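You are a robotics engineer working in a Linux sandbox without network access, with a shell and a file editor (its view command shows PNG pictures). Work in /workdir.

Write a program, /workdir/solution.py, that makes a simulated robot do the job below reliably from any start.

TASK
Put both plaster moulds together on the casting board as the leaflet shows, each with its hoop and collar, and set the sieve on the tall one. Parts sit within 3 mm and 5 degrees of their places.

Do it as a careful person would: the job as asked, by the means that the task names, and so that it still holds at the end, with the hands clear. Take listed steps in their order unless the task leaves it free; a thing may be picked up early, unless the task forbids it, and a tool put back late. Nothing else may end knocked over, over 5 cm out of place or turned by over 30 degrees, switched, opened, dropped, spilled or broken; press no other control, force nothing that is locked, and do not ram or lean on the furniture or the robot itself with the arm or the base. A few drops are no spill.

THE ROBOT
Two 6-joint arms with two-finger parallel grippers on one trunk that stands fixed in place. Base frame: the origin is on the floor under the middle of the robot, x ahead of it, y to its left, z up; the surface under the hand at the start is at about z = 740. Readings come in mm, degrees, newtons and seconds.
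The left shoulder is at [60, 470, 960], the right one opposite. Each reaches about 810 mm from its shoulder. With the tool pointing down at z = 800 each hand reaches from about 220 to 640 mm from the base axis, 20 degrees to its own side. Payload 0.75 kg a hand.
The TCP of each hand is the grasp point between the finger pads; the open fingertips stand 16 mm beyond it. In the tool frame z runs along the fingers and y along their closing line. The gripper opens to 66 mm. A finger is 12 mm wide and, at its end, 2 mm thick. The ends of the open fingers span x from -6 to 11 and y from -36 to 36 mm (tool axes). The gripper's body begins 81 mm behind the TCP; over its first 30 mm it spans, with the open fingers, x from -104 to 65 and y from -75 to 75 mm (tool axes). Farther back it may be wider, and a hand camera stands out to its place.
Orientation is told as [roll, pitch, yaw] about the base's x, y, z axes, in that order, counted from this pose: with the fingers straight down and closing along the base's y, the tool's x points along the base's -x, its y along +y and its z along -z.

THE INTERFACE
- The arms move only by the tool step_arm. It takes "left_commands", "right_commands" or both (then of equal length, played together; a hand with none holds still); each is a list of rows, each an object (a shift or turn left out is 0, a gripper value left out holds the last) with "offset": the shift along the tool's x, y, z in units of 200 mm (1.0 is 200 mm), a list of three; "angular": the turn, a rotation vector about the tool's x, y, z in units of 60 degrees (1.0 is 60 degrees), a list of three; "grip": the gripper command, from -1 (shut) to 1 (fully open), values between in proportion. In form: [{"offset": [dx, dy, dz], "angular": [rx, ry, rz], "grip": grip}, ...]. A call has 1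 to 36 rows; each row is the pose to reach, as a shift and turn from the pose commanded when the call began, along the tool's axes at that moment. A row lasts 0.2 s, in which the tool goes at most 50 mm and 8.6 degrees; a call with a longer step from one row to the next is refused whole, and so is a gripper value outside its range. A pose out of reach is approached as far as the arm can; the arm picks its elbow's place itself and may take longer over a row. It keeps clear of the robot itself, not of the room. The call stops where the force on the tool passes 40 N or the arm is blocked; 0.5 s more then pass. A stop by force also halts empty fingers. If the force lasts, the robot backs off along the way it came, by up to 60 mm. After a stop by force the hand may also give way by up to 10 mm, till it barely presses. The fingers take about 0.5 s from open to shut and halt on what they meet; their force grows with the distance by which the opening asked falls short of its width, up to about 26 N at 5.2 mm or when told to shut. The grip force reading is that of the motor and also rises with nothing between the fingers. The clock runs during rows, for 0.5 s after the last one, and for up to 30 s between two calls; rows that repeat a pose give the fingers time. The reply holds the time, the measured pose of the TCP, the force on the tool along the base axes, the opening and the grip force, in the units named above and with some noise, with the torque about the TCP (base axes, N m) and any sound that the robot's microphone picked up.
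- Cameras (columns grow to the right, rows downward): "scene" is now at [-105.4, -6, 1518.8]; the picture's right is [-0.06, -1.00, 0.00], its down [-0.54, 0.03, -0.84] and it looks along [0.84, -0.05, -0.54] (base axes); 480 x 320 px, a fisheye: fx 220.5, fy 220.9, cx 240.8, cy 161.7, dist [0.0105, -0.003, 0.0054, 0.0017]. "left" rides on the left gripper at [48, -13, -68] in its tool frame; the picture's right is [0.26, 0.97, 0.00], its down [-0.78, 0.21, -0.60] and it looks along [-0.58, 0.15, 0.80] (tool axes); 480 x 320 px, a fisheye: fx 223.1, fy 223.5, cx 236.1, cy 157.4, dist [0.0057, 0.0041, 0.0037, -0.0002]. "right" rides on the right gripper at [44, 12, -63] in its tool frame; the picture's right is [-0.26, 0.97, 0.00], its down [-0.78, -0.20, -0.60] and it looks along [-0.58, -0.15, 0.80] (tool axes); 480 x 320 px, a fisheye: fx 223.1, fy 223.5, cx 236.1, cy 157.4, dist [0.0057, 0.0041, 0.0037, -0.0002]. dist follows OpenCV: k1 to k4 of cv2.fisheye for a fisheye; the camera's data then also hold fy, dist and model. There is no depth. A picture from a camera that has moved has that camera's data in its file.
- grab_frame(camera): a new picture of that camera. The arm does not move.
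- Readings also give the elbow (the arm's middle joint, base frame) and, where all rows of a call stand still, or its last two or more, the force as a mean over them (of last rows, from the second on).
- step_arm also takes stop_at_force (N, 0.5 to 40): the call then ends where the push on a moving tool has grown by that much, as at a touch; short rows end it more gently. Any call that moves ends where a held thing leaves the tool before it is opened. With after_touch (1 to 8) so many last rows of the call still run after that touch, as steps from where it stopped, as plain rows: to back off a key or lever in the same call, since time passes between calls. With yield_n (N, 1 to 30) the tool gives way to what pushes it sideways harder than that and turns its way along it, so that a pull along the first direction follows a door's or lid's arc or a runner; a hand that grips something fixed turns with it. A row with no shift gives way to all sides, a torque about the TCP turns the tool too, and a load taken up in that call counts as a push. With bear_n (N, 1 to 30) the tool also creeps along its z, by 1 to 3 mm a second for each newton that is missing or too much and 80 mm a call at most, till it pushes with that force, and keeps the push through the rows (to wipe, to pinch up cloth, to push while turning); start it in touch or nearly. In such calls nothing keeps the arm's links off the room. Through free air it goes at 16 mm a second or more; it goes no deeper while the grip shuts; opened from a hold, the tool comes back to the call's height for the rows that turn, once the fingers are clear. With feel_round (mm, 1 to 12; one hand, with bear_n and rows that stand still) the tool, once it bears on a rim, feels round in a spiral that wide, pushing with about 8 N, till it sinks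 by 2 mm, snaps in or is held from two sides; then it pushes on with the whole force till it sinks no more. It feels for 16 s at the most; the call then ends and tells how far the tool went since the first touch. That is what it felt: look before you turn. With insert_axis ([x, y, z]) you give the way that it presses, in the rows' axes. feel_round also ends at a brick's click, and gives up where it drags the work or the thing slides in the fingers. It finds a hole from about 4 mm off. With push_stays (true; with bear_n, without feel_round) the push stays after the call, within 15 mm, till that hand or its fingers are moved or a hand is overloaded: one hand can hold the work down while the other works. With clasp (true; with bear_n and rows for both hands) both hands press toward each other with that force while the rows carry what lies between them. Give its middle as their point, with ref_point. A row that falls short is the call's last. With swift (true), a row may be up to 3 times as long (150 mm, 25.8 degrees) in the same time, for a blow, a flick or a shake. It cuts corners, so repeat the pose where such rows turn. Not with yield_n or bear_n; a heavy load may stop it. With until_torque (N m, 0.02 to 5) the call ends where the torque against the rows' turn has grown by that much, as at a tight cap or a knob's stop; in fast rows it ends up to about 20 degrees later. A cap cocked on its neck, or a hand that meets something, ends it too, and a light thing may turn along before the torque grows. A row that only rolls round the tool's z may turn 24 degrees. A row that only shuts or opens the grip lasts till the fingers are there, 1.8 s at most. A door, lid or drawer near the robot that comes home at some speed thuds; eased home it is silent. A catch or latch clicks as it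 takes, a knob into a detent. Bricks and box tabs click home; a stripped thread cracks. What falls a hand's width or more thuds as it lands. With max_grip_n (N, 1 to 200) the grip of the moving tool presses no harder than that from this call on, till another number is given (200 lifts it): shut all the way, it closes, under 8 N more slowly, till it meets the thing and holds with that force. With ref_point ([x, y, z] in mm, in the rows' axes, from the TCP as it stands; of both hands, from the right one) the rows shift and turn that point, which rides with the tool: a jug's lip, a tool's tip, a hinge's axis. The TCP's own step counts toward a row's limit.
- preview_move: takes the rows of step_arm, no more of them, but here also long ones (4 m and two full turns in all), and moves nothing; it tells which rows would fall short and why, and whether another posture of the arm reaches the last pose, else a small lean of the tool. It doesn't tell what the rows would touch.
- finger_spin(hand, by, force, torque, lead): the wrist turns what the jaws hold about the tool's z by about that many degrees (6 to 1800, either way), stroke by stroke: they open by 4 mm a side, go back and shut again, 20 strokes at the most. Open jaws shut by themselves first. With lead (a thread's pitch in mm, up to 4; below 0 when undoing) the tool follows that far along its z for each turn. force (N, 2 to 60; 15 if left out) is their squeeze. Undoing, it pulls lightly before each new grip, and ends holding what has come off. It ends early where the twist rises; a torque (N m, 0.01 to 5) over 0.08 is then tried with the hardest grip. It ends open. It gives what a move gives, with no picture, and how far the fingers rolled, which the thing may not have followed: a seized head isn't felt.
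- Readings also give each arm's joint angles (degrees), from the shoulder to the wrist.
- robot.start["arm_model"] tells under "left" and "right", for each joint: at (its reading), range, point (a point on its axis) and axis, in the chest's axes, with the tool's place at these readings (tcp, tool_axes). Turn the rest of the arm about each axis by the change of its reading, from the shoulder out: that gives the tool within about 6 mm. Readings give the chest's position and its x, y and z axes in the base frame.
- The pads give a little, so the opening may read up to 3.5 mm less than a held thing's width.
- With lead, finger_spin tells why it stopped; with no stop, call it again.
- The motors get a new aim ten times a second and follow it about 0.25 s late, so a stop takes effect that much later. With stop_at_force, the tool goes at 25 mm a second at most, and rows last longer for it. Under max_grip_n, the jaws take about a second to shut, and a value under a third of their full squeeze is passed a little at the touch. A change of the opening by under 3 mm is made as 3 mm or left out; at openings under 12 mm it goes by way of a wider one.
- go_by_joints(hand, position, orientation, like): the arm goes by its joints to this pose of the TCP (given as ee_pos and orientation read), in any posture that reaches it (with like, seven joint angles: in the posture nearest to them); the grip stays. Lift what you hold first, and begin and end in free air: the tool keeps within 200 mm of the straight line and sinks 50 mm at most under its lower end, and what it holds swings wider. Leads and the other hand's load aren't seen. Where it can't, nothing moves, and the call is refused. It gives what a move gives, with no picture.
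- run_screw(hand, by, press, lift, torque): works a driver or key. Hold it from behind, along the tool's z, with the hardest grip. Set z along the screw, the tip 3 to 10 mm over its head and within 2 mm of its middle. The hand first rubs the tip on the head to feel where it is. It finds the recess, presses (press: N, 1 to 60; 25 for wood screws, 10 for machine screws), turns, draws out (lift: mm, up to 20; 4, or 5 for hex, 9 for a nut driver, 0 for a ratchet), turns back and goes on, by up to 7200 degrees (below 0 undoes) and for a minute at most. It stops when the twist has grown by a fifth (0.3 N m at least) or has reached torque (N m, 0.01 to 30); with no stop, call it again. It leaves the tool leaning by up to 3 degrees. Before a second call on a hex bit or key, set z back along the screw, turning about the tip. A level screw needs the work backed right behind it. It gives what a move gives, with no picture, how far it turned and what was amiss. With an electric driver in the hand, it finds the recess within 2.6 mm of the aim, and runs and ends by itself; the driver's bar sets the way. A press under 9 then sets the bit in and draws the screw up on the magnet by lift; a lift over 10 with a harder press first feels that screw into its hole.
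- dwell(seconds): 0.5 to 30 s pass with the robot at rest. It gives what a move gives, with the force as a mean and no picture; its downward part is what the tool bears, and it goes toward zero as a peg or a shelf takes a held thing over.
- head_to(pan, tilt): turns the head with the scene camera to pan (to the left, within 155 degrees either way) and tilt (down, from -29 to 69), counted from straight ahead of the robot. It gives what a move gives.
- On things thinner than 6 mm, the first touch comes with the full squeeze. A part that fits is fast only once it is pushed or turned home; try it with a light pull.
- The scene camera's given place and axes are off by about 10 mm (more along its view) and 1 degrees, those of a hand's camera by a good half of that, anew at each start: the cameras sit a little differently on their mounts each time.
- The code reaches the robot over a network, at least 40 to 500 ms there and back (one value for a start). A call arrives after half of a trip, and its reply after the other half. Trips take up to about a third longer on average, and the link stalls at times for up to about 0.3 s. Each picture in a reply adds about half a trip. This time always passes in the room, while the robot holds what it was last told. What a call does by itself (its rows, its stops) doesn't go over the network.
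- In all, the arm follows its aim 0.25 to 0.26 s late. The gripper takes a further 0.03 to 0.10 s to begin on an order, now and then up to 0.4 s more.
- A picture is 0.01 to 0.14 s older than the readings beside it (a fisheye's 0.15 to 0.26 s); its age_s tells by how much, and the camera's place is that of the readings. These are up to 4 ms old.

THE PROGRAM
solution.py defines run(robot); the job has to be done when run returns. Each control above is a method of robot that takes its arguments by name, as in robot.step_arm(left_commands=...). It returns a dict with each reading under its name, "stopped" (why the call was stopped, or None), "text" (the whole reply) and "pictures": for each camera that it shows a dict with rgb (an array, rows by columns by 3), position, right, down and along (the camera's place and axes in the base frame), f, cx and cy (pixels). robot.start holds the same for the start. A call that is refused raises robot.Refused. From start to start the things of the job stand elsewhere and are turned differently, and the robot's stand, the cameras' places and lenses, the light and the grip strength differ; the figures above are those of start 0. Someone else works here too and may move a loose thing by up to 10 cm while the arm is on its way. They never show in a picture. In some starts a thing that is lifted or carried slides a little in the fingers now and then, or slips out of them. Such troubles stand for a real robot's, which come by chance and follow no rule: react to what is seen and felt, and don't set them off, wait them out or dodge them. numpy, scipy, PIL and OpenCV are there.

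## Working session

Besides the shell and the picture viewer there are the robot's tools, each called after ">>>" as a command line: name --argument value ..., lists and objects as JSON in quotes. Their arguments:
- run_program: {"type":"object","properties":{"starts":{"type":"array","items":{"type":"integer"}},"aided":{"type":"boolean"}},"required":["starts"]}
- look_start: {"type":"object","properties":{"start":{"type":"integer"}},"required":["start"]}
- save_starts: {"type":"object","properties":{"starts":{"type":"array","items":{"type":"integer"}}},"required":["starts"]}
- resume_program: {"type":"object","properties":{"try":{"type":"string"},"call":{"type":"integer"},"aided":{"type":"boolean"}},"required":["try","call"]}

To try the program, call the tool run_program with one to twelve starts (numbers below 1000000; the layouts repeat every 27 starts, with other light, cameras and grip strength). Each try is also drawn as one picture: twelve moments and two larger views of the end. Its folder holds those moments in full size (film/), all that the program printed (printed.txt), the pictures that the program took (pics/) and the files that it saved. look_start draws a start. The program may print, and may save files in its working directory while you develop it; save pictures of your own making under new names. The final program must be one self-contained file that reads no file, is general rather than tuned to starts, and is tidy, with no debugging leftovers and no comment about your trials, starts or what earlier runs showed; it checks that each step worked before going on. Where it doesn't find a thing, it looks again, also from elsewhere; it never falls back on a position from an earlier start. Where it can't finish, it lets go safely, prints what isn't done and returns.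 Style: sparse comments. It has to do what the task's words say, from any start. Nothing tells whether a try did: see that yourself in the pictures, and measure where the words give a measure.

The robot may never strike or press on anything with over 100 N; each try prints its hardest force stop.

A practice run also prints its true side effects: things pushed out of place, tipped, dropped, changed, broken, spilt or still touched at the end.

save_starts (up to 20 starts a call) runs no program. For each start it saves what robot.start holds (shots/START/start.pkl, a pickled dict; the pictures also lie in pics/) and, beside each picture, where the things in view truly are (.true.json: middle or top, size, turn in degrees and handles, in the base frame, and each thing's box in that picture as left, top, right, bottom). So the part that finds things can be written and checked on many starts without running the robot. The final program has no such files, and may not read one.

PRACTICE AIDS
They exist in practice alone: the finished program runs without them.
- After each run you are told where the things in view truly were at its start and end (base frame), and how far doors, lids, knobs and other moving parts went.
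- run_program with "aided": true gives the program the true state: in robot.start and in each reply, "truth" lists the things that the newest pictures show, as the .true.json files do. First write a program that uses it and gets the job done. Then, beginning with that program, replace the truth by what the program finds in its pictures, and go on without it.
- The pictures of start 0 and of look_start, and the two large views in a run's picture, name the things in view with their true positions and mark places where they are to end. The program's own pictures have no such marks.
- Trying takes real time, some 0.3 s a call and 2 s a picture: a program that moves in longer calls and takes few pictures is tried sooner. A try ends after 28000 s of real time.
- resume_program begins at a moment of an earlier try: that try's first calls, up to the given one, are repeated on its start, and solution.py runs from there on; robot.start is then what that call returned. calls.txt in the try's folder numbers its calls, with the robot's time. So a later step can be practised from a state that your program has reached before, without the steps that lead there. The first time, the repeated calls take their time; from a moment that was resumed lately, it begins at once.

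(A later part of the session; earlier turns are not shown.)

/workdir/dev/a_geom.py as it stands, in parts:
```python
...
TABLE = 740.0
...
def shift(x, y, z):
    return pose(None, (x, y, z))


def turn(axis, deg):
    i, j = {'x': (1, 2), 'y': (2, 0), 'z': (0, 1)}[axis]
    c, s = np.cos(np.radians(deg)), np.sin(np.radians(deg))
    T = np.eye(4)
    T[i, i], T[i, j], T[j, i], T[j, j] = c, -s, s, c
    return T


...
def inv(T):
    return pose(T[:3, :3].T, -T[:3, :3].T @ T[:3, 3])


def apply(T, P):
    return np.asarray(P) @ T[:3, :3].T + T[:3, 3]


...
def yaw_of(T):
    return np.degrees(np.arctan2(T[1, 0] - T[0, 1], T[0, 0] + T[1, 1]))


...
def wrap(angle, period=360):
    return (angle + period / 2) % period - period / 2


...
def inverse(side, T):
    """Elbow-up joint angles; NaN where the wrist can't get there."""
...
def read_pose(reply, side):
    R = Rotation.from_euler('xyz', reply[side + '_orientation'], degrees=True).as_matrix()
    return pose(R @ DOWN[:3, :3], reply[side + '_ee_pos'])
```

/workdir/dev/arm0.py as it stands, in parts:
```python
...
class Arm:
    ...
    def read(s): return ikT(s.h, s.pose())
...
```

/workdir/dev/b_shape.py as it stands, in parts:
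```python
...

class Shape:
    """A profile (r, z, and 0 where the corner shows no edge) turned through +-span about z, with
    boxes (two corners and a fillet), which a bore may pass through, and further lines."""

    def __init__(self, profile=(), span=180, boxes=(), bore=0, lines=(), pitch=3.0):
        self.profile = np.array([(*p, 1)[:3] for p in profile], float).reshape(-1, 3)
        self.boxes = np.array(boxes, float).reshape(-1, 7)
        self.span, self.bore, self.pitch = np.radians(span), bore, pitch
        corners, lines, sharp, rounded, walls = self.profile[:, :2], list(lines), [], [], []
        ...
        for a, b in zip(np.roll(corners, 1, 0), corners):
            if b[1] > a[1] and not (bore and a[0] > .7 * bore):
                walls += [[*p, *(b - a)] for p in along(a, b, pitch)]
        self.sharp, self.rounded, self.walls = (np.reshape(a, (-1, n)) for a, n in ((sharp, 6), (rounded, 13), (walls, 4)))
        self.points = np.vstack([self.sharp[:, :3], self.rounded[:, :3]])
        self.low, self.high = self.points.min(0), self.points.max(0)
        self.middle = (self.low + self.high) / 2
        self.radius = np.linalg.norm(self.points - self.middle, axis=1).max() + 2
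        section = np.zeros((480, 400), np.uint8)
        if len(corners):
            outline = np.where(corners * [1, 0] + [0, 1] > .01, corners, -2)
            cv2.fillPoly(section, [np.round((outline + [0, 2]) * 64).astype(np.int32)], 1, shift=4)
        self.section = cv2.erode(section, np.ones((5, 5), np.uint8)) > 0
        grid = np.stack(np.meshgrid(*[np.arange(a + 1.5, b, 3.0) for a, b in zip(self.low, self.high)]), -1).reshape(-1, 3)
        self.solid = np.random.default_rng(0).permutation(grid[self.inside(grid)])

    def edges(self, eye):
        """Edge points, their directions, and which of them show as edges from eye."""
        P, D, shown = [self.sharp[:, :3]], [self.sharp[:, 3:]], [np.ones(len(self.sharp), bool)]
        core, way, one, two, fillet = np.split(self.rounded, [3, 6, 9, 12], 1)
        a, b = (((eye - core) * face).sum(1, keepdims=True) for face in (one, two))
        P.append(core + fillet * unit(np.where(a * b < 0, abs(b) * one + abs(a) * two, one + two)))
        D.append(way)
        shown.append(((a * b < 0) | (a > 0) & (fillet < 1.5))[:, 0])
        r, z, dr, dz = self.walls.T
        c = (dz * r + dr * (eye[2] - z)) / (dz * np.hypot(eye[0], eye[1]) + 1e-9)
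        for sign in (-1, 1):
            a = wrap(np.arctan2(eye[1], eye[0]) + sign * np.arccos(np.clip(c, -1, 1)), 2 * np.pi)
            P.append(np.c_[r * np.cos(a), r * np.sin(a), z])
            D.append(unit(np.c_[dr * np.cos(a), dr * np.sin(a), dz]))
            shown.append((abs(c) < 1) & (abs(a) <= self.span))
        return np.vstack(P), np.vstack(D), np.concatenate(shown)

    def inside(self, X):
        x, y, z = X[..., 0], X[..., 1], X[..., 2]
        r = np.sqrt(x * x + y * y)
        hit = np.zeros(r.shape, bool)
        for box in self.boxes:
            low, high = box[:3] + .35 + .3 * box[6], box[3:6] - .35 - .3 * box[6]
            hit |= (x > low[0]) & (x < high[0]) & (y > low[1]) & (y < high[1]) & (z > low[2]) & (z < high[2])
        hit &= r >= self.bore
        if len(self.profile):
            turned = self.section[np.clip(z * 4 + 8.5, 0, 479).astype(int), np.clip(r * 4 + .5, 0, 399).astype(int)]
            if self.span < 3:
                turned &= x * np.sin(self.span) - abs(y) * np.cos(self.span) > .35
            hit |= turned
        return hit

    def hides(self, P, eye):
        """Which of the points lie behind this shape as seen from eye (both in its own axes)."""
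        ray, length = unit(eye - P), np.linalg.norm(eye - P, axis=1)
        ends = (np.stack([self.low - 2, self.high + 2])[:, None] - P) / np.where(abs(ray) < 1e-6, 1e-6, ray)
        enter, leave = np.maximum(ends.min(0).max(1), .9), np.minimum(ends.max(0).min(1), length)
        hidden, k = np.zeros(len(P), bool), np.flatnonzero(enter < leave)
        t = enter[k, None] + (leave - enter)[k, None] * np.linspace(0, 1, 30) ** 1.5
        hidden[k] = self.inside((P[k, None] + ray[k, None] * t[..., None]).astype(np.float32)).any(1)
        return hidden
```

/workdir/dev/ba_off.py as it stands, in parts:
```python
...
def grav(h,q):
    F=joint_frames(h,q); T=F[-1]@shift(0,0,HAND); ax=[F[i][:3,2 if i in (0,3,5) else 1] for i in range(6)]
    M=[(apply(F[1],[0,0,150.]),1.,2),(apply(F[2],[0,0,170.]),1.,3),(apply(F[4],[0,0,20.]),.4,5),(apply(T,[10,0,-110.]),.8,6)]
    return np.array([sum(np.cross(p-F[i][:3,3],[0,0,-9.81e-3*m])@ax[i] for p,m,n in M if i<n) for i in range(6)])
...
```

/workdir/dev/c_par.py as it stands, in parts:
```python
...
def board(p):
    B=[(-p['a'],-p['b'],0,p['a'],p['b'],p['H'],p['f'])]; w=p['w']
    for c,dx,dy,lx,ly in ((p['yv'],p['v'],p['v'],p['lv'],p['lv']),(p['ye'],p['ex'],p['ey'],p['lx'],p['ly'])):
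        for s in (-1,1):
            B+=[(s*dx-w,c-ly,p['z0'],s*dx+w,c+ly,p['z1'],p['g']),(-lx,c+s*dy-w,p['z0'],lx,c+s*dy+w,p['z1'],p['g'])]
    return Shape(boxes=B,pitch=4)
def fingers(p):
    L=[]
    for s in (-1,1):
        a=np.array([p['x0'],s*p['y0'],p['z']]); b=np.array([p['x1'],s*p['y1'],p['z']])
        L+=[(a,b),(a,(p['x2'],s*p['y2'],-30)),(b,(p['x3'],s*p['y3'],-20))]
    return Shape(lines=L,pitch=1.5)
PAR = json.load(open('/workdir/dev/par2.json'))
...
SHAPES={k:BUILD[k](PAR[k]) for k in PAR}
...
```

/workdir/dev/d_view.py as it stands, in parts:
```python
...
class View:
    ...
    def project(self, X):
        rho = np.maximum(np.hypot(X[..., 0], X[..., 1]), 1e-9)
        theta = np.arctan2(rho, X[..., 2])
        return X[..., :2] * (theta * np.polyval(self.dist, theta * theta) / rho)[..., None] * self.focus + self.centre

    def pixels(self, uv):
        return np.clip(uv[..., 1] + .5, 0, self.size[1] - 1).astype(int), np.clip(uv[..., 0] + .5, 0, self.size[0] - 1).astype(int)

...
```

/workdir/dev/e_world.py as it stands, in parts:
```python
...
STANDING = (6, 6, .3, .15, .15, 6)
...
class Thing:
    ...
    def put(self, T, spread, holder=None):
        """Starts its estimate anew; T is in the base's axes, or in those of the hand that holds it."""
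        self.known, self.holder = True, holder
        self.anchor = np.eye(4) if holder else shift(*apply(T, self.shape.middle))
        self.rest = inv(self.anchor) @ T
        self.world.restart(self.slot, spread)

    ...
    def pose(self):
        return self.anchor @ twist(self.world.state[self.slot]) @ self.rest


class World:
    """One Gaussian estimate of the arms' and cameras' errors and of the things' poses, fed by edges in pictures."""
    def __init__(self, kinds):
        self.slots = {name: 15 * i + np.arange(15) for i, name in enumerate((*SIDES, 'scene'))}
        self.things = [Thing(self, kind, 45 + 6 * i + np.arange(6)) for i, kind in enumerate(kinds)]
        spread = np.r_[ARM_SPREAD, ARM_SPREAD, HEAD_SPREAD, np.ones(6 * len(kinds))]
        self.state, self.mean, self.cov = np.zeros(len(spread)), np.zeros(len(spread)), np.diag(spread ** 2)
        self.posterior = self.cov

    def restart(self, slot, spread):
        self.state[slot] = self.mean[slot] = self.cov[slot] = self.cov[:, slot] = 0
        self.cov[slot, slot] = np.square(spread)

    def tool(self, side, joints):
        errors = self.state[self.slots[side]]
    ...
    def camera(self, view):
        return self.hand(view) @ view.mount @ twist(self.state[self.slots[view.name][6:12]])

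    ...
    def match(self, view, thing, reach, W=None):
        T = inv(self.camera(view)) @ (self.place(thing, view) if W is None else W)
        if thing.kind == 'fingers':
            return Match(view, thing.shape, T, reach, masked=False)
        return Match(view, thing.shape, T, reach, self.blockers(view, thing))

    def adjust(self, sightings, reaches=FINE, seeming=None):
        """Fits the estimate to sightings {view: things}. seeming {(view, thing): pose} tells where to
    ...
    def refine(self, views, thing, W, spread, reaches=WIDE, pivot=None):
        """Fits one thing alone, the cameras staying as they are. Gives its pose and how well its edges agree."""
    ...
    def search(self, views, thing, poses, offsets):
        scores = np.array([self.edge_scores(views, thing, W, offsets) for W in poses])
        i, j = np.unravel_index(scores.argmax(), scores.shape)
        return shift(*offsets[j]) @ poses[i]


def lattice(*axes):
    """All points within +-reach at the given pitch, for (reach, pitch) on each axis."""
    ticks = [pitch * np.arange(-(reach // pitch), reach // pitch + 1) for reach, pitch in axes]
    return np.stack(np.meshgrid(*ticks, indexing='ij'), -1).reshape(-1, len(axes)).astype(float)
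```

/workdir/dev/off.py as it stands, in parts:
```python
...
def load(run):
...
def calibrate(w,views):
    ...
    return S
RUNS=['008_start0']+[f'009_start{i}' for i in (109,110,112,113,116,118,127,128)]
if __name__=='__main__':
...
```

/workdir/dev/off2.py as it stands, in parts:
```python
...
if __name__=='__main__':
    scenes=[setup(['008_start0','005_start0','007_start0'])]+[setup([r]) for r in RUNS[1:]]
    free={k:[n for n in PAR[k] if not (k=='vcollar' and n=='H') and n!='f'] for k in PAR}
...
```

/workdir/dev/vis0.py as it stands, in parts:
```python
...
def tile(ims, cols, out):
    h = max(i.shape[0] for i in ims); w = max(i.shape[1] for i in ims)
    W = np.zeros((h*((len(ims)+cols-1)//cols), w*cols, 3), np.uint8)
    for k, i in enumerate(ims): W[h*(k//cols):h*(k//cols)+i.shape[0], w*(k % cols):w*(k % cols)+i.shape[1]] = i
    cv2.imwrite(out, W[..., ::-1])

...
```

```bash
cd /workdir/dev; python3 - <<'E'
s=open('b_shape.py').read()
old=s[s.index("        section = np.zeros((480, 400), np.uint8)"):s.index("    def edges(self, eye):")]
new='''        section = np.zeros((720, 480), np.uint8)
        if len(corners):
            cv2.fillPoly(section, [np.round((corners + [0, 40]) * 64).astype(np.int32)], 1, shift=4)
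        outside, inside = (cv2.distanceTransform(mask, cv2.DIST_L2, 5) / 4 for mask in (1 - section, section))
        self.section = np.minimum(outside - inside, 999)
        grid = np.random.default_rng(0).uniform(self.low - 9, self.high + 9, (60000, 3))
        depth = self.distance(grid)
        self.solid, self.shell = grid[depth < -.7], grid[(depth > 5) & (depth < 9)]

'''
s=s.replace(old,new)
old=s[s.index("    def inside(self, X):"):s.index("    def hides(self, P, eye):")]
new='''    def distance(self, X):
        """Signed distance of points from the surface."""
        x, y, z = X[..., 0], X[..., 1], X[..., 2]
        r, nearest = np.sqrt(x * x + y * y), np.inf
        for box in self.boxes.astype(X.dtype):
            a, b, c = (abs(X[..., i] - (box[i] + box[i + 3]) / 2) - (box[i + 3] - box[i]) / 2 + box[6] for i in range(3))
            nearest = np.minimum(nearest, meet(meet(a, b), c) - box[6])
        if self.bore:
            nearest = meet(nearest, self.bore - r)
        if len(self.profile):
            beyond = np.full(r.shape, -np.inf)
            if self.span < 3:
                beyond = abs(y) * np.cos(self.span) - x * np.sin(self.span)
                r = np.where(beyond > 0, np.maximum(x * np.cos(self.span) + abs(y) * np.sin(self.span), 0), r)
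            turned = self.section[np.clip(z * 4 + 160.5, 0, 719).astype(int), np.clip(r * 4 + .5, 0, 479).astype(int)]
            nearest = np.minimum(nearest, meet(turned, beyond))
        return nearest

'''
s=s.replace(old,new)
s=s.replace("self.inside((P[k, None] + ray[k, None] * t[..., None]).astype(np.float32)).any(1)","(self.distance((P[k, None] + ray[k, None] * t[..., None]).astype(np.float32)) < -.45).any(1)")
s=s.replace('''class Shape:''','''def meet(a, b):
    """Signed distance from what two solids that cross at right angles have in common."""
    return np.where((a > 0) & (b > 0), np.sqrt(a * a + b * b), np.maximum(a, b))


class Shape:''')
open('b_shape.py','w').write(s)
s=open('c_par.py').read()
s=s.replace("    return Shape(lines=L,pitch=1.5)","    return Shape(lines=L,boxes=[(-1,-1,-200,1,1,-199,0)],pitch=1.5)")
open('c_par.py','w').write(s)
E
cat > f_find.py <<'E'
from e_world import *
from scipy import ndimage


# ---------------------------------------------------------- finding things

CELL = 4.0
CORNER = np.array([200.0, -760, TABLE])
CELLS = (180, 380)
GROUND = CORNER + CELL * np.stack([*np.indices(CELLS), np.zeros(CELLS)], -1)
COLOUR = {'rhoop': 'red', 'bhoop': 'blue', 'sieve': 'yellow'}
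YAW_PERIOD = dict(vfoot=90, efoot=180, quarter=360, half=360, rhoop=180, bhoop=180, vcollar=1, ecollar=1, sieve=1)


def colour_maps(world, view):
    """How much each pixel looks like plaster, red, blue, yellow or bare table, judged against the table's own tint."""
    light = np.log(cv2.GaussianBlur(view.rgb, (0, 0), .8) + 4)
    red, blue = light[..., 0] - light[..., 1], light[..., 2] - light[..., 1]
    spots = lattice((180, 10), (450, 10), (0, 1)) + [480, 0, TABLE]
    spots = spots[world.board.shape.distance(apply(inv(world.board.pose), spots)) > 10]
    at = view.pixels(view.project(apply(inv(world.camera(view)), spots)))
    table_red, table_blue = (np.median(tint[at][view.clear[at]]) for tint in (red, blue))
    warmth = red - table_red + .35 * (blue - table_blue)
    maps = dict(red=(warmth - .1) / .2, blue=(blue - .1) / .2, yellow=np.minimum(table_blue - blue - .3, -warmth) / .2,
                plaster=(-warmth - .05) / .06, table=(.1 - abs(warmth)) / .04)
    return {name: np.clip(values, 0, 1) for name, values in maps.items()}


def hull(world, views, colour, points):
    """For each point, the share of the views that show this colour there."""
    total, count = np.zeros(points.shape[:-1], np.float32), np.full(points.shape[:-1], .1, np.float32)
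    for view in views:
        at = view.pixels(view.project(apply(inv(world.camera(view)), points).astype(np.float32)))
        total += colour_maps(world, view)[colour][at] * view.clear[at]
        count += view.clear[at]
    return total / count


def occupancy(world, views, colour):
    """The hull in layers 8 mm apart, over those cells that have the colour low down."""
    filled = np.zeros((*CELLS, 15), np.float32)
    low = hull(world, views, colour, GROUND + [0, 0, 12]) > .6
    low &= ndimage.distance_transform_edt(low) < 22
    near = ndimage.binary_dilation(low, iterations=4)
    filled[near] = hull(world, views, colour, GROUND[near][:, None] + np.outer(4 + 8 * np.arange(15), [0, 0, 1]))
    return np.clip(filled * 2.5 - 1.5, 0, 1)


def proposals(world, filled, thing, rests, count):
    """The poses at which the thing best fills the hull."""
    shape, found = thing.shape, []
    for other in world.standing():
        filled = filled * (other.shape.distance(apply(inv(other.pose), GROUND + [0, 0, 12])) > 3)[..., None] ** (other is not world.board)
    hollow = max(shape.distance(shape.middle[None])[0], 0) / CELL + 3
    seeds = np.argwhere(ndimage.distance_transform_edt(filled[..., 1] < .5) < hollow)
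    best, poses = np.zeros(CELLS), {}
    for rest in rests if len(seeds) else ():
        score = 0
        for points, weight in ((shape.solid, 1), (shape.shell, -.6)):
            X = apply(rest, points[:90])
            X = np.round((X[X[:, 2] > 0] - [0, 0, 4]) / [CELL, CELL, 8]).astype(int)
            i, j = (np.clip(seeds[:, k, None] + X[:, k], 0, CELLS[k] - 1) for k in (0, 1))
            score = score + weight * filled[i, j, np.minimum(X[:, 2], 14)].mean(1)
        for seed in seeds[score > best[tuple(seeds.T)]]:
            poses[tuple(seed)] = rest
        best[tuple(seeds.T)] = np.maximum(best[tuple(seeds.T)], score)
    peaks = np.argwhere((best == ndimage.maximum_filter(best, 15)) & (best > .25))
    for cell in sorted(map(tuple, peaks), key=lambda cell: -best[cell])[:count]:
        found.append((best[cell], shift(*GROUND[cell]) @ poses[cell]))
    return found


def rest_poses(kind, pitch):
    middle = SHAPES[kind].middle
    return [turn('z', yaw) @ shift(-middle[0], -middle[1], 0) for yaw in range(0, YAW_PERIOD[kind], pitch)]


def best_views(world, views, thing, W, count=4):
    return sorted(views, key=lambda view: -world.match(view, thing, 2, W).seen)[:count]


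def verify(world, views, thing, W):
    """Fits a proposal to the edges; gives the pose and how well they agree."""
    views, middle = best_views(world, views, thing, W), apply(W, thing.shape.middle)
    turned = [shift(*middle) @ turn('z', yaw) @ shift(*-middle) @ W for yaw in range(0, YAW_PERIOD[thing.kind], 8)]
    W = world.search(views[:3], thing, turned, lattice((8, 2), (8, 2), (0, 1)))
    return world.refine(views, thing, W, STANDING, (4, 3, 3, 2, 2))
E
python3 - <<'E'
s=open('/workdir/dev/e_world.py').read()
s=s.replace("""        self.posterior = self.cov

""","""        self.posterior = self.cov
        self.board = self.things[0]

    def standing(self):
        return [t for t in self.things if t.known and not t.holder]

""",1)
open('/workdir/dev/e_world.py','w').write(s)
E
cat > t17.py <<'E'
from off2 import *
from f_find import *
from multiprocessing import Pool
def job(r):
    views,truth=load(r); views=views[:17]; w=World(['board','fingers','fingers']+[k for k,_ in truth]); calibrate(w,views); out=[r]
    t0=time.time(); F={c:occupancy(w,views,c) for c in ('plaster','red','blue','yellow')}; out.append(f'hull {time.time()-t0:.1f}')
    for k in YAW_PERIOD:
        t=[t for t in w.things if t.kind==k][0]; t0=time.time(); n=sum(a==k for a,_ in truth)
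        P=proposals(w,F[COLOUR.get(k,'plaster')],t,rest_poses(k,15),n+3); t1=time.time(); s=f'{k:8s}'
        for sc,W in P:
            W2,q=verify(w,views,t,W); d,kk,T=min(((np.linalg.norm(apply(W2,t.shape.middle)[:2]-apply(T,SHAPES[a].middle)[:2]),a,T) for a,T in truth),key=lambda x:x[0])
            s+=f' | {sc:.2f} {q:.2f} '+(f'OK{wrap(yaw_of(W2)-yaw_of(T),YAW_PERIOD[k]):.0f}' if kk==k and d<12 else kk if d<50 else '-')
        out.append(s+f'  ({t1-t0:.1f} {time.time()-t1:.1f})')
    return '\n'.join(out)
if __name__=='__main__':
    for s in Pool(2).map(job,sys.argv[1:]): print(s)
E
export OMP_NUM_THREADS=1 OPENBLAS_NUM_THREADS=1; python3 t17.py 010_start127 010_start112 010_start113 010_start101 | grep -v "^q "
```

```text
010_start127
hull 0.9
vfoot    | 0.64 0.61 OK-0 | 0.53 0.29 - | 0.49 0.18 efoot | 0.45 0.18 -  (0.3 1.2)
efoot    | 0.71 0.61 OK-1 | 0.60 0.30 vfoot | 0.58 0.34 vfoot | 0.53 0.29 -  (0.4 1.0)
quarter  | 0.77 0.59 OK-0 | 0.76 0.54 OK0 | 0.76 0.50 OK-1 | 0.76 0.51 OK-3 | 0.60 0.17 - | 0.59 0.20 - | 0.58 0.03 -  (0.9 2.3)
half     | 0.86 0.67 OK-0 | 0.85 0.63 OK-0 | 0.74 0.25 quarter | 0.69 0.27 quarter | 0.68 0.19 quarter  (0.9 1.8)
rhoop    | 0.59 0.62 OK-0 | 0.29 0.15 - | 0.29 0.10 - | 0.28 0.17 -  (0.0 0.9)
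bhoop    | 0.59 0.75 OK-1  (0.0 0.2)
vcollar  | 0.78 0.62 OK0 | 0.65 0.21 vfoot | 0.64 0.23 vfoot | 0.64 0.25 efoot  (0.1 0.3)
ecollar  | 0.79 0.62 OK0 | 0.58 0.23 efoot | 0.58 0.18 - | 0.58 0.25 efoot  (0.1 0.3)
sieve    | 0.64 0.76 OK0  (0.0 0.1)
010_start112
hull 1.0
vfoot    | 0.65 0.62 OK0 | 0.51 0.35 - | 0.43 0.30 - | 0.43 0.25 -  (0.2 0.9)
efoot    | 0.59 0.38 vfoot | 0.59 0.64 OK0 | 0.55 0.34 - | 0.53 0.13 -  (0.3 1.3)
quarter  | 0.76 0.73 OK0 | 0.76 0.58 OK-1 | 0.71 0.69 OK0 | 0.67 0.54 OK-1 | 0.61 0.01 - | 0.57 0.46 - | 0.57 0.05 -  (0.9 2.4)
half     | 0.72 0.50 OK3 | 0.69 0.24 quarter | 0.68 0.66 OK-0 | 0.68 0.23 quarter | 0.63 0.26 vcollar  (0.8 1.8)
rhoop    | 0.74 0.78 OK-0 | 0.29 0.18 - | 0.29 0.21 - | 0.29 0.22 -  (0.0 0.8)
bhoop    | 0.55 0.70 OK1 | 0.30 0.25 -  (0.0 0.4)
vcollar  | 0.78 0.73 OK0 | 0.68 0.32 efoot | 0.60 0.28 sieve | 0.60 0.27 vfoot  (0.1 0.3)
ecollar  | 0.65 0.59 OK-0 | 0.60 0.32 efoot | 0.59 0.36 sieve | 0.58 0.21 -  (0.1 0.3)
sieve    | 0.42 0.69 OK-0  (0.0 0.1)
010_start113
hull 0.9
vfoot    | 0.61 0.71 OK0 | 0.52 0.37 - | 0.50 0.20 efoot | 0.46 0.11 -  (0.2 1.0)
efoot    | 0.69 0.68 OK-1 | 0.60 0.29 vfoot | 0.55 0.40 - | 0.55 0.30 -  (0.4 1.0)
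quarter  | 0.84 0.69 OK-1 | 0.81 0.60 OK-2 | 0.80 0.71 OK-0 | 0.80 0.61 OK-1 | 0.58 0.03 - | 0.56 0.03 - | 0.56 0.29 -  (0.9 2.4)
half     | 0.87 0.64 OK-1 | 0.77 0.22 quarter | 0.72 0.53 OK-1 | 0.71 0.25 quarter | 0.70 0.24 quarter  (0.8 1.8)
rhoop    | 0.68 0.57 OK-0 | 0.27 0.19 - | 0.27 0.17 - | 0.27 0.17 -  (0.0 0.9)
bhoop    | 0.48 0.61 OK-1  (0.0 0.3)
vcollar  | 0.76 0.65 OK-0 | 0.65 0.26 efoot | 0.64 0.24 vfoot | 0.63 0.28 vfoot  (0.1 0.3)
ecollar  | 0.77 0.57 OK-0 | 0.60 0.30 sieve | 0.57 0.21 efoot | 0.57 0.25 -  (0.1 0.3)
sieve     (0.0 0.0)
010_start101
hull 1.0
vfoot    | 0.67 0.75 OK-0 | 0.52 0.28 - | 0.50 0.18 efoot | 0.47 0.18 -  (0.2 1.1)
efoot    | 0.70 0.41 OK1 | 0.61 0.30 vfoot | 0.53 0.33 - | 0.53 0.09 -  (0.4 1.1)
quarter  | 0.79 0.59 OK0 | 0.79 0.73 OK-0 | 0.76 0.57 OK-0 | 0.66 0.67 OK0 | 0.62 0.19 - | 0.61 0.16 - | 0.59 0.19 -  (0.9 2.1)
half     | 0.82 0.49 OK0 | 0.78 0.50 OK-3 | 0.74 0.16 quarter | 0.71 0.22 quarter | 0.69 0.20 quarter  (0.8 1.7)
rhoop    | 0.47 0.68 OK1  (0.0 0.2)
bhoop    | 0.67 0.58 OK0 | 0.29 0.12 -  (0.0 0.4)
vcollar  | 0.80 0.69 OK-0 | 0.62 0.25 efoot | 0.61 0.24 sieve | 0.61 0.22 vfoot  (0.1 0.3)
ecollar  | 0.72 0.52 OK0 | 0.60 0.23 efoot | 0.58 0.33 sieve | 0.57 0.36 vcollar  (0.1 0.3)
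sieve    | 0.43 0.62 OK-0  (0.0 0.1)
```

```bash
cd /workdir/dev; cat > t18.py <<'E'
from off2 import *
from f_find import *
views,truth=load('010_start113'); w=World(['board','fingers','fingers']+[k for k,_ in truth]); calibrate(w,views); ims=[]
for i in (0,12,14,15):
    v=views[i]; m=colour_maps(w,v); ims+=[v.rgb.astype(np.uint8),(np.dstack([m['yellow'],m['plaster'],m['table']])*255*v.clear[...,None]).astype(np.uint8)]
tile(ims,4,'../tmp/a.png')
E
python3 t18.py
```

```text
q [0.75 0.83 0.85 0.77 0.94 0.58 0.94 0.84 0.77 0.68 0.87 0.58 0.87] board [572.52  -4.91  -0.51] [0.79 0.86 0.79 0.95 0.51 0.96 0.78 0.7  0.89 0.68 0.89]
```

View /workdir/tmp/a.png

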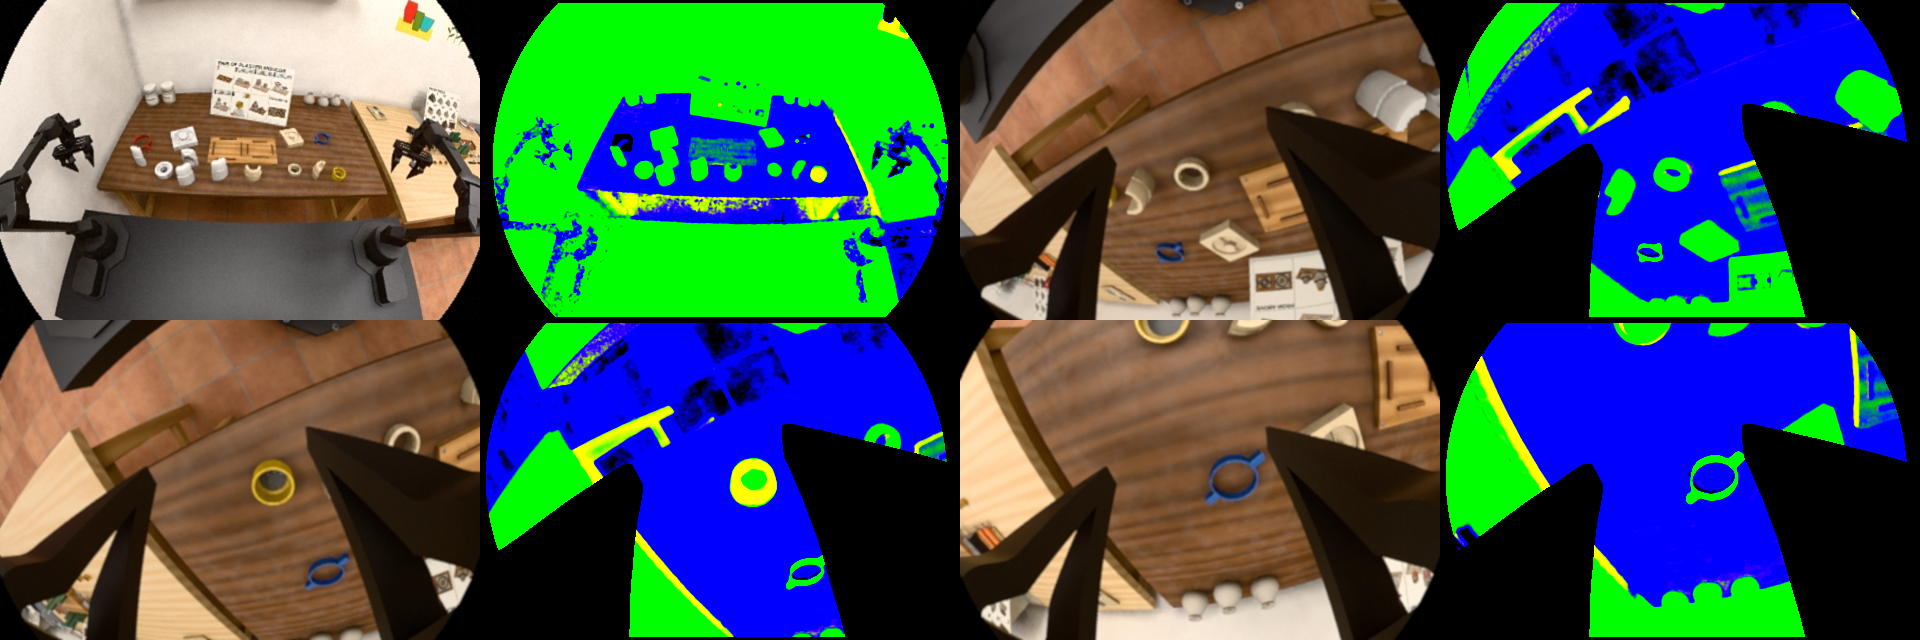

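```bash
cd /workdir/dev; cat > f_find.py <<'E'
from e_world import *
from scipy import ndimage


# ---------------------------------------------------------- finding things

CELL = 4.0
CORNER = np.array([200.0, -760, TABLE])
CELLS = (180, 380)
GROUND = CORNER + CELL * np.stack([*np.indices(CELLS), np.zeros(CELLS)], -1)
YAW_PERIOD = dict(board=360, vfoot=90, efoot=180, quarter=360, half=360, rhoop=180, bhoop=180, vcollar=1, ecollar=1, sieve=1)


def unlike_wood(world, view):
    """For each pixel, 0 where it has the table's tint and 1 where it clearly has another."""
    light = np.log(cv2.GaussianBlur(view.rgb, (0, 0), .8) + 4)
    warmth = light @ np.float32([1, -1.35, .35])
    spots = lattice((180, 10), (450, 10), (0, 1)) + [480, 0, TABLE]
    spots = spots[world.board.shape.distance(apply(inv(world.board.pose), spots)) > 10]
    at = view.pixels(view.project(apply(inv(world.camera(view)), spots)))
    warmth -= np.median(warmth[at][view.clear[at]])
    return np.clip(np.maximum((warmth - .1) / .2, (-warmth - .05) / .06), 0, 1)


def hull(world, views, points, hidden_by=()):
    """For each point, the share of the views that show no wood there."""
    total, count = np.zeros((2, *points.shape[:-1]), np.float32)
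    for view in views:
        back, clear = inv(world.camera(view)), view.clear.astype(np.uint8)
        for thing in hidden_by:
            cv2.fillConvexPoly(clear, cv2.convexHull(view.project(apply(back @ thing.pose, thing.shape.points)).astype(np.int32)), 0)
        at = view.pixels(view.project(apply(back, points).astype(np.float32)))
        total += unlike_wood(world, view)[at] * clear[at]
        count += clear[at]
    return total / (count + .1)


def occupancy(world, views):
    """The hull in layers 8 mm apart."""
    filled = np.zeros((*CELLS, 15), np.float32)
    low = hull(world, views, GROUND + [0, 0, 12]) > .6
    near = ndimage.binary_dilation(low & (ndimage.distance_transform_edt(low) < 22), iterations=4)
    filled[near] = hull(world, views, GROUND[near][:, None] + np.outer(4 + 8 * np.arange(15), [0, 0, 1]))
    return np.clip(filled * 2.5 - 1.5, 0, 1)


def proposals(filled, shape, rests, count):
    """The poses at which the shape best fills the hull."""
    hollow = max(shape.distance(shape.middle[None])[0], 0) / CELL + 3
    seeds = np.argwhere(ndimage.distance_transform_edt(filled[..., 1] < .5) < hollow)
    scores = np.zeros((len(rests), *CELLS), np.float32)
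    for score, rest in zip(scores, rests):
        for points, weight in ((shape.solid, 1), (shape.shell, -.8)):
            X = apply(rest, points[:90])
            X = np.round((X[X[:, 2] > 0] - [0, 0, 4]) / [CELL, CELL, 8]).astype(int)
            i, j = (np.clip(seeds[:, k, None] + X[:, k], 0, CELLS[k] - 1) for k in (0, 1))
            score[tuple(seeds.T)] += weight * filled[i, j, np.minimum(X[:, 2], 14)].mean(1)
    best = scores.max(0)
    peaks = map(tuple, np.argwhere((best == ndimage.maximum_filter(best, 15)) & (best > .25)))
    return [(best[cell], shift(*GROUND[cell]) @ rests[scores[:, cell[0], cell[1]].argmax()])
            for cell in sorted(peaks, key=lambda cell: -best[cell])[:count]]


def rest_poses(kind, pitch):
    middle = SHAPES[kind].middle
    return [turn('z', yaw) @ shift(-middle[0], -middle[1], 0) for yaw in range(0, YAW_PERIOD[kind], pitch)]


def best_views(world, views, thing, W, count=4):
    return sorted(views, key=lambda view: -world.match(view, thing, 2, W).seen)[:count]


def verify(world, views, thing, W):
    """Fits a proposal to the edges; gives the pose and how well they agree."""
    views, middle = best_views(world, views, thing, W), apply(W, thing.shape.middle)
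    turned = [shift(*middle) @ turn('z', yaw) @ shift(*-middle) @ W for yaw in range(0, YAW_PERIOD[thing.kind], 8)]
    W = world.search(views[:3], thing, turned, lattice((8, 2), (8, 2), (0, 1)))
    return world.refine(views, thing, W, STANDING, (4, 3, 3, 2, 2))


def overlap(a, A, b, B):
    """How deep shape a at A reaches into shape b at B."""
    return -b.distance(apply(inv(B) @ A, a.solid[:600])).min()


def in_sight(world, view, reach=480):
    eye = world.camera(view)[:3, 3]
    return [t for t in world.standing() if view.name == 'scene' or np.linalg.norm(t.pose[:3, 3] - eye) < reach]


def find(world, views):
    """Looks in the views for all things whose place isn't known, the surest first."""
    for needed in (.72, .6, .55):
        missing = [t for t in world.things if not t.known]
        if not missing:
            return
        filled, candidates = occupancy(world, views), []
        for other in world.standing():
            if other is not world.board:
                filled[other.shape.distance(apply(inv(other.pose), GROUND + [0, 0, 12])) < 3] = 0
        for kind, thing in {t.kind: t for t in missing}.items():
            for score, W in proposals(filled, thing.shape, rest_poses(kind, 15), sum(t.kind == kind for t in missing) + 2):
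                W, agreed = verify(world, views, thing, W)
                candidates.append((agreed + .3 * score, kind, W))
        for merit, kind, W in sorted(candidates, key=lambda c: -c[0]):
            thing = next((t for t in missing if t.kind == kind and not t.known), None)
            if thing and merit > needed and all(overlap(thing.shape, W, t.shape, t.pose) < 4 for t in world.standing()):
                thing.put(W, STANDING); thing.merit = merit
        world.adjust({view: in_sight(world, view) for view in views})


def clutter_distance(world, views):
    """For each cell, the distance to ground that is neither bare table nor under a known thing."""
    foreign = hull(world, views, GROUND, world.standing()) > .7
    foreign[:15] = False
    return ndimage.distance_transform_edt(~ndimage.binary_opening(foreign, iterations=2, border_value=1)) * CELL
E
cat > t17.py <<'E'
from off2 import *
from f_find import *
from multiprocessing import Pool
def job(r):
    views,truth=load(r); views=views[:17]; w=World(['board','fingers','fingers']+[k for k,_ in truth]); calibrate(w,views); out=[r]
    t0=time.time(); find(w,views); s=f'{r} {time.time()-t0:.0f}s'
    for t in w.things[3:]:
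        if not t.known: s+=f' {t.kind}:MISSING'; continue
        d,kk,T=min(((np.linalg.norm(apply(t.pose,t.shape.middle)[:2]-apply(T,SHAPES[a].middle)[:2]),a,T) for a,T in truth),key=lambda x:x[0])
        s+=f' {t.kind[:2]}:{t.merit:.2f}/'+(f'{wrap(yaw_of(t.pose)-yaw_of(T),YAW_PERIOD[kk]):.0f}' if kk==t.kind and d<12 else 'WRONG')
    D=clutter_distance(w,views); im=np.clip(D*2+60*(D>0),0,255).astype(np.uint8)[...,None].repeat(3,2)
    for t in w.standing(): im[t.shape.distance(apply(inv(t.pose),GROUND+[0,0,12]))<0]=(255,0,0)
    return s,cv2.resize(np.ascontiguousarray(im[::-1,::-1]),None,fx=1.5,fy=1.5)
if __name__=='__main__':
    R=Pool(2).map(job,['010_start127','010_start112','010_start113','010_start101','008_start0']+[f'009_start{i}' for i in (109,110,116,118,128)])
    for s,_ in R: print(s)
    tile([i for _,i in R],3,'../tmp/a.png')
E
export OMP_NUM_THREADS=1 OPENBLAS_NUM_THREADS=1; python3 t17.py | grep -v "^q "
```

```text
010_start127 18s vf:0.78/-0 qu:0.81/-1 qu:0.75/-0 qu:0.72/0 qu:0.89/0 rh:0.78/-0 vc:0.83/-0 si:0.92/0 ef:0.80/-1 ha:0.92/-0 ha:0.88/-1 bh:0.87/-0 ec:0.85/-0
010_start112 21s vf:0.78/-0 qu:0.95/-0 qu:0.90/-0 qu:0.79/-0 qu:0.77/-0 rh:0.98/-0 vc:0.95/-0 si:0.86/0 ef:0.80/0 ha:0.86/-0 ha:0.92/1 bh:0.90/1 ec:0.77/-0
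010_start113 20s vf:0.86/-0 qu:0.93/-0 qu:0.93/-1 qu:0.84/-1 qu:0.83/-1 rh:0.77/-1 vc:0.86/-0 si:0.87/-0 ef:0.86/-1 ha:0.89/-1 ha:0.73/-1 bh:0.77/-1 ec:0.78/0
010_start101 17s vf:0.91/-0 qu:0.95/-0 qu:0.84/1 qu:0.81/-0 qu:0.78/-0 rh:0.85/0 vc:0.92/-0 si:0.80/-0 ef:0.79/0 ha:0.73/0 ha:0.72/0 bh:0.72/-0 ec:0.72/0
008_start0 20s vf:0.80/0 qu:0.85/-0 qu:0.81/0 qu:0.79/0 qu:0.90/-0 rh:0.79/-1 vc:0.72/0 si:0.89/-0 ef:0.79/WRONG ha:0.92/-0 ha:0.86/-0 bh:0.76/-0 ec:0.84/-0
009_start109 27s vf:0.81/0 qu:0.80/-0 qu:0.76/-0 qu:0.76/-0 qu:0.66/-0 rh:0.88/0 vc:0.83/0 si:0.72/0 ef:0.65/-0 ha:0.73/-0 ha:0.62/WRONG bhoop:MISSING ec:0.73/-0
009_start110 13s vf:0.74/0 qu:0.85/0 qu:0.84/0 qu:0.82/-0 qu:0.79/0 rh:0.92/0 vc:0.80/-0 si:0.99/0 ef:0.81/0 ha:0.90/0 ha:0.75/-0 bh:0.88/-0 ec:0.89/0
009_start116 21s vf:0.81/0 qu:0.92/0 qu:0.84/1 qu:0.83/1 qu:0.78/0 rh:0.87/1 vc:0.86/-0 si:0.94/-0 ef:0.84/1 ha:0.88/1 ha:0.87/0 bhoop:MISSING ec:0.81/-0
009_start118 20s vf:0.89/0 qu:0.82/0 qu:0.80/1 qu:0.78/1 qu:0.63/0 rh:0.81/0 vc:0.92/-0 si:0.91/-0 ef:0.73/0 ha:0.77/-0 ha:0.73/-0 bh:0.81/0 ec:0.90/-0
009_start128 27s vf:0.89/-0 qu:0.87/-1 qu:0.82/1 qu:0.80/-0 qu:0.78/0 rh:0.83/1 vc:0.89/-0 si:0.75/-0 ef:0.62/1 ha:0.83/0 ha:0.74/1 bh:0.62/0 ec:0.84/0
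```

View /workdir/tmp/a.png

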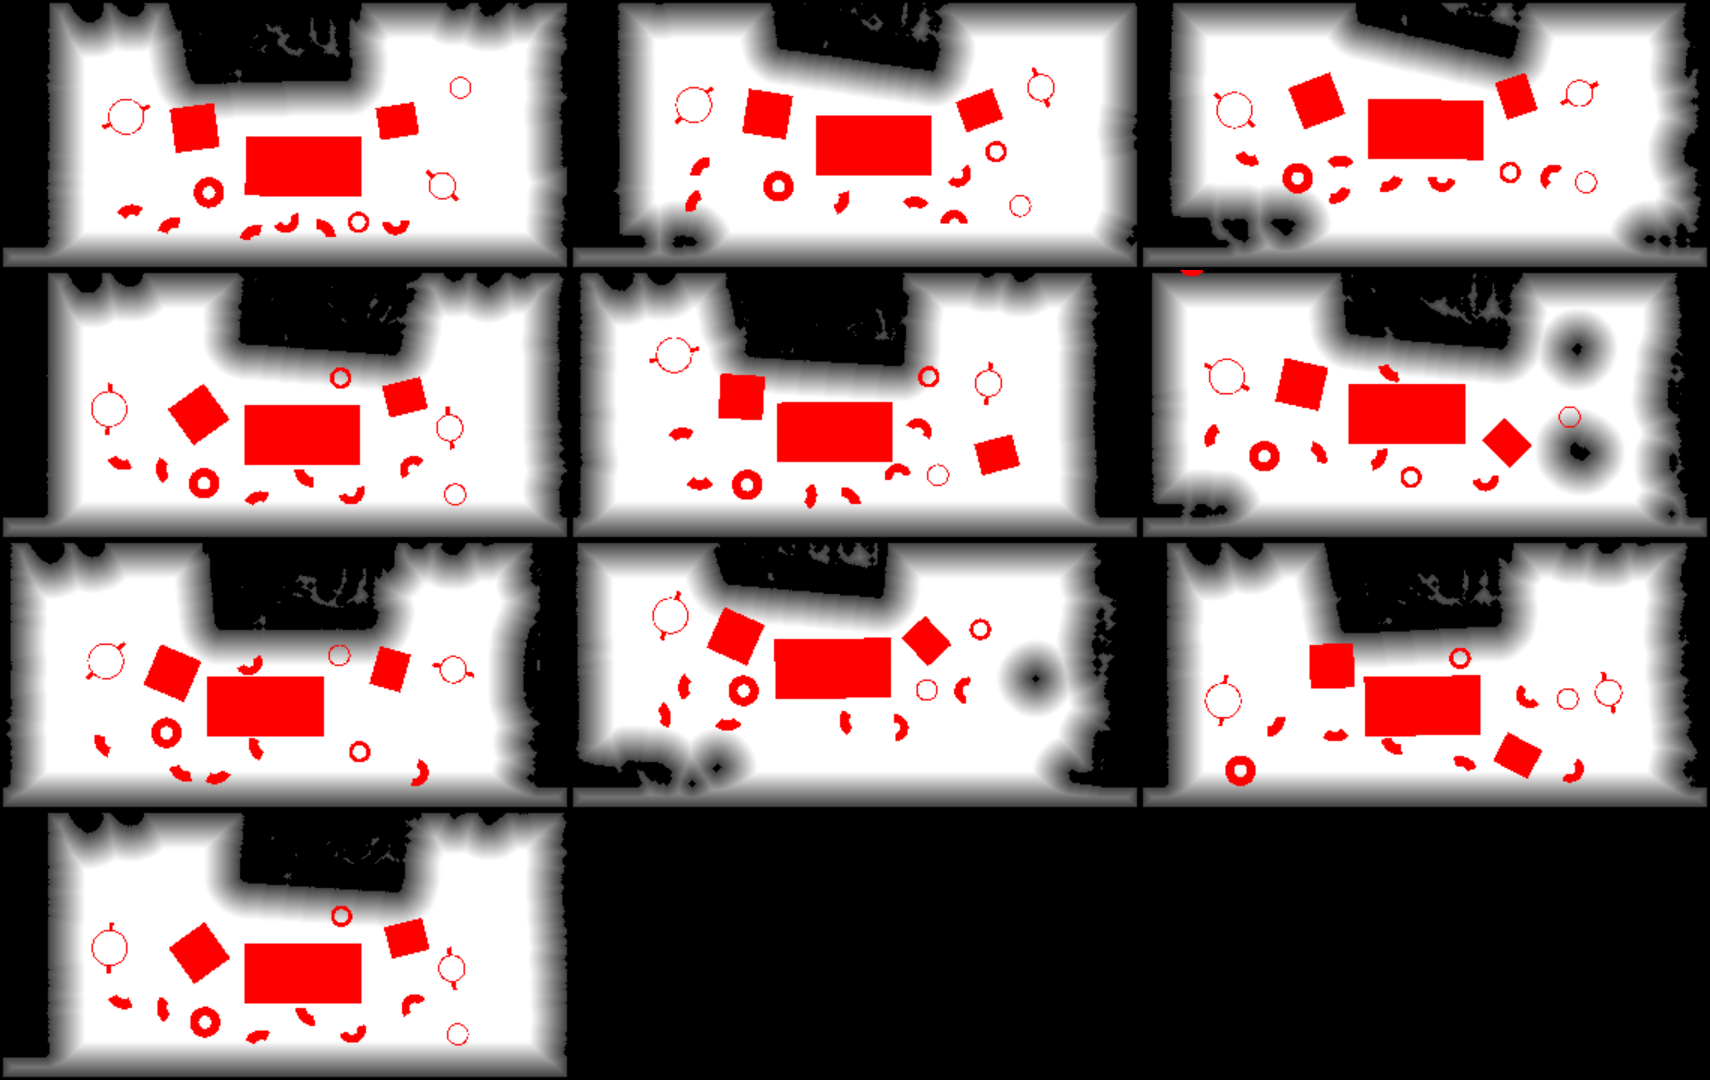

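```bash
cd /workdir/dev; python3 - <<'E'
s=open('f_find.py').read()
s=s.replace("    return np.clip(np.maximum((warmth - .1) / .2, (-warmth - .05) / .06), 0, 1)","    return cv2.dilate(np.clip(np.maximum((warmth - .1) / .2, (-warmth - .05) / .06), 0, 1), np.ones((3, 3), np.uint8))")
s=s.replace("    low = hull(world, views, GROUND + [0, 0, 12]) > .6\n","    low = (hull(world, views, GROUND + [0, 0, 12]) > .6) & (GROUND[..., 0] < 840)\n")
open('f_find.py','w').write(s)
E
export OMP_NUM_THREADS=1 OPENBLAS_NUM_THREADS=1; python3 t17.py | grep -v "^q " | grep "WRONG\|MISS"
cat > t19.py <<'E'
from off import *
from ba_off import grav
for r in ['010_start127','010_start112','010_start113','010_start101']:
    D=pickle.load(open(f'/workdir/runs/{r}/log.pkl','rb')); print(r)
    for h in SIDES:
        p=np.array([20 if h=='left' else -20,-15,115,0,80,0.]); rows=[]
        for l in D['log']:
            if l['cam']!=h: continue
            q=inverse(h,read_pose(l['last'],h)); d=np.sign(l['q']-p); p=l['q']; rows.append((d,q-l['q'],grav(h,q)))
        for j in (0,1,2,4,5):
            print('  ',h,j,' '.join('%s%.2f(%.1f)'%('+-'[int(d[j]<0)]+':',e[j],t[j]) if j in (1,2) else '%s%.2f'%('+-'[int(d[j]<0)]+':',e[j]) for d,e,t in sorted(rows,key=lambda x:(x[0][j],x[2][j]))))
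E
python3 t19.py | head -24; cat ex3.py
```

```text
010_start101 24s vf:0.91/-0 qu:0.93/-0 qu:0.79/-0 qu:0.74/-0 quarter:MISSING rh:0.87/0 vc:0.90/-0 si:0.74/-0 ef:0.77/0 ha:0.76/0 ha:0.73/1 bh:0.79/-0 ec:0.70/0
009_start118 26s vf:0.87/0 qu:0.80/0 qu:0.76/1 qu:0.61/0 quarter:MISSING rh:0.79/0 vc:0.90/-0 si:0.88/-0 ef:0.71/0 ha:0.74/-0 ha:0.72/-0 bh:0.87/0 ec:0.89/-0
009_start128 27s vf:0.88/-0 qu:0.87/-1 qu:0.77/0 qu:0.63/-0 quarter:MISSING rh:0.83/1 vc:0.89/-0 si:0.73/-0 ef:0.58/-0 ha:0.88/0 ha:0.72/1 bh:0.64/-0 ec:0.79/0
010_start127
   left 0 -:0.22 -:0.05 -:0.15 +:-0.25 +:-0.01 +:-0.28 +:-0.05 +:-0.23
   left 1 -:1.35(5.6) -:2.09(8.9) -:2.34(9.0) -:2.58(9.7) +:0.32(9.7) +:0.39(11.0) +:0.23(11.3) +:0.34(11.4)
   left 2 -:0.80(5.0) -:0.92(5.1) -:0.55(5.3) -:0.86(5.5) +:0.25(4.7) +:-0.00(5.0) +:-0.15(5.0) +:-0.10(5.1)
   left 4 -:0.09 -:0.31 -:0.47 -:0.15 -:0.10 +:-0.47 +:-0.04 +:-0.20
   left 5 -:0.43 -:0.12 +:-0.43 +:-0.44 +:-0.26 +:-0.04 +:-0.25 +:-0.13
   right 0 -:0.14 -:0.32 -:0.47 -:0.40 -:0.15 +:-0.30 +:-0.24 +:-0.31
   right 1 -:1.31(5.6) -:2.45(8.9) -:2.49(9.1) -:2.46(9.7) +:0.25(9.7) +:0.68(11.1) +:0.67(11.4) +:0.52(11.5)
   right 2 -:0.66(5.0) -:0.22(5.1) -:-0.05(5.3) -:0.35(5.5) +:0.40(4.7) +:-0.12(5.0) +:-0.24(5.0) +:-0.28(5.1)
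   right 4 -:0.40 -:0.07 -:0.55 -:0.96 -:0.05 +:-0.58 +:-0.03 +:0.32
   right 5 -:0.55 -:0.04 -:0.59 -:0.54 -:0.34 -:-0.02 +:-0.10 +:-0.69
010_start112
   left 0 -:-0.10 -:0.15 -:0.15 +:-0.21 +:-0.13 +:-0.02 +:-0.11 +:-0.09
   left 1 -:1.52(5.6) -:2.06(8.9) -:2.48(9.1) -:2.65(9.7) +:0.08(9.7) +:0.86(11.1) +:0.37(11.3) +:0.68(11.5)
   left 2 -:1.27(5.0) -:0.06(5.1) -:-0.07(5.3) -:0.81(5.5) +:-0.18(4.7) +:0.21(5.0) +:-0.42(5.0) +:-0.56(5.1)
   left 4 -:-0.04 -:-0.07 -:0.78 -:0.44 -:0.10 +:-0.08 +:0.11 +:0.25
   left 5 -:0.02 -:-0.09 +:-0.01 +:-0.39 +:-0.20 +:-0.21 +:-0.11 +:-0.12
   right 0 -:0.17 -:-0.06 -:0.23 -:0.15 -:0.06 +:-0.11 +:0.11 +:-0.21
   right 1 -:1.48(5.6) -:2.15(8.9) -:2.36(9.0) -:2.45(9.7) +:0.38(9.7) +:0.54(11.0) +:0.33(11.3) +:0.64(11.5)
   right 2 -:0.66(5.0) -:-0.12(5.1) -:0.32(5.3) -:0.85(5.5) +:0.24(4.7) +:0.12(5.0) +:0.06(5.0) +:-0.06(5.1)
   right 4 -:0.07 -:0.03 -:0.35 -:0.58 -:-0.03 +:-0.37 +:0.09 +:0.18
   right 5 -:-0.07 -:0.25 -:0.25 -:0.29 -:0.43 -:0.46 +:-0.20 +:-0.21
010_start113
   left 0 -:0.28 -:0.22 -:0.01 +:-0.28 +:-0.00 +:0.03 +:-0.11 +:-0.04
def run(robot):
    np.set_printoptions(suppress=True,linewidth=200,precision=2)
    g = Rig(robot); rec=[]
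    g.move('right', [300, -450, 1000], toolR(0, 0))
    for h,p,R in (('left',[470,150,900],toolR(-38,5,30)),('left',[330,380,900],toolR(-20,0,-50))):
        r = robot.go_by_joints(hand=h, position=p, orientation=list(R2ori(R))); g.last=r
        print(r['text'][-200:] if 0 else '', r['time'], np.array(r[h+'_ee_pos'])-p)
        g.cmd[h]=(np.array(p,float),R); q0=ikT(h,pose(R,p))
        def go(q,hold=0,tag=''):
            T=fk(h,q); r=g.move(h,T[:3,3],T[:3,:3],hold=hold)
            qr=ikT(h,pose(ori2R(r[h+'_orientation']),r[h+'_ee_pos']))
            rec.append((tag,q-q0,qr-q0,r[h+'_wrist_force'],r[h+'_moment'],r['time'],r[h+'_joint angles']))
        go(q0); go(q0,5)
        for s in list(np.arange(0,3.1,.25))+list(np.arange(2.75,-3.1,-.25))+[-2.9,-2.8,-2.7,-2.6,-2.5,-2.4,-2.3,-2.2,-2.1,-2,-1.9,-1.8,-1.7,-1.6,-1.5,-1.4,-1.3,-1.2,-1.1,-1,-.9,-.8,-.7,0,0,0,3,3,0,0,-3,-3,0,0]:
            go(q0+s*np.array([1,1,-1,1,1,1]))
    pickle.dump(rec,open('rec.pkl','wb'))
```

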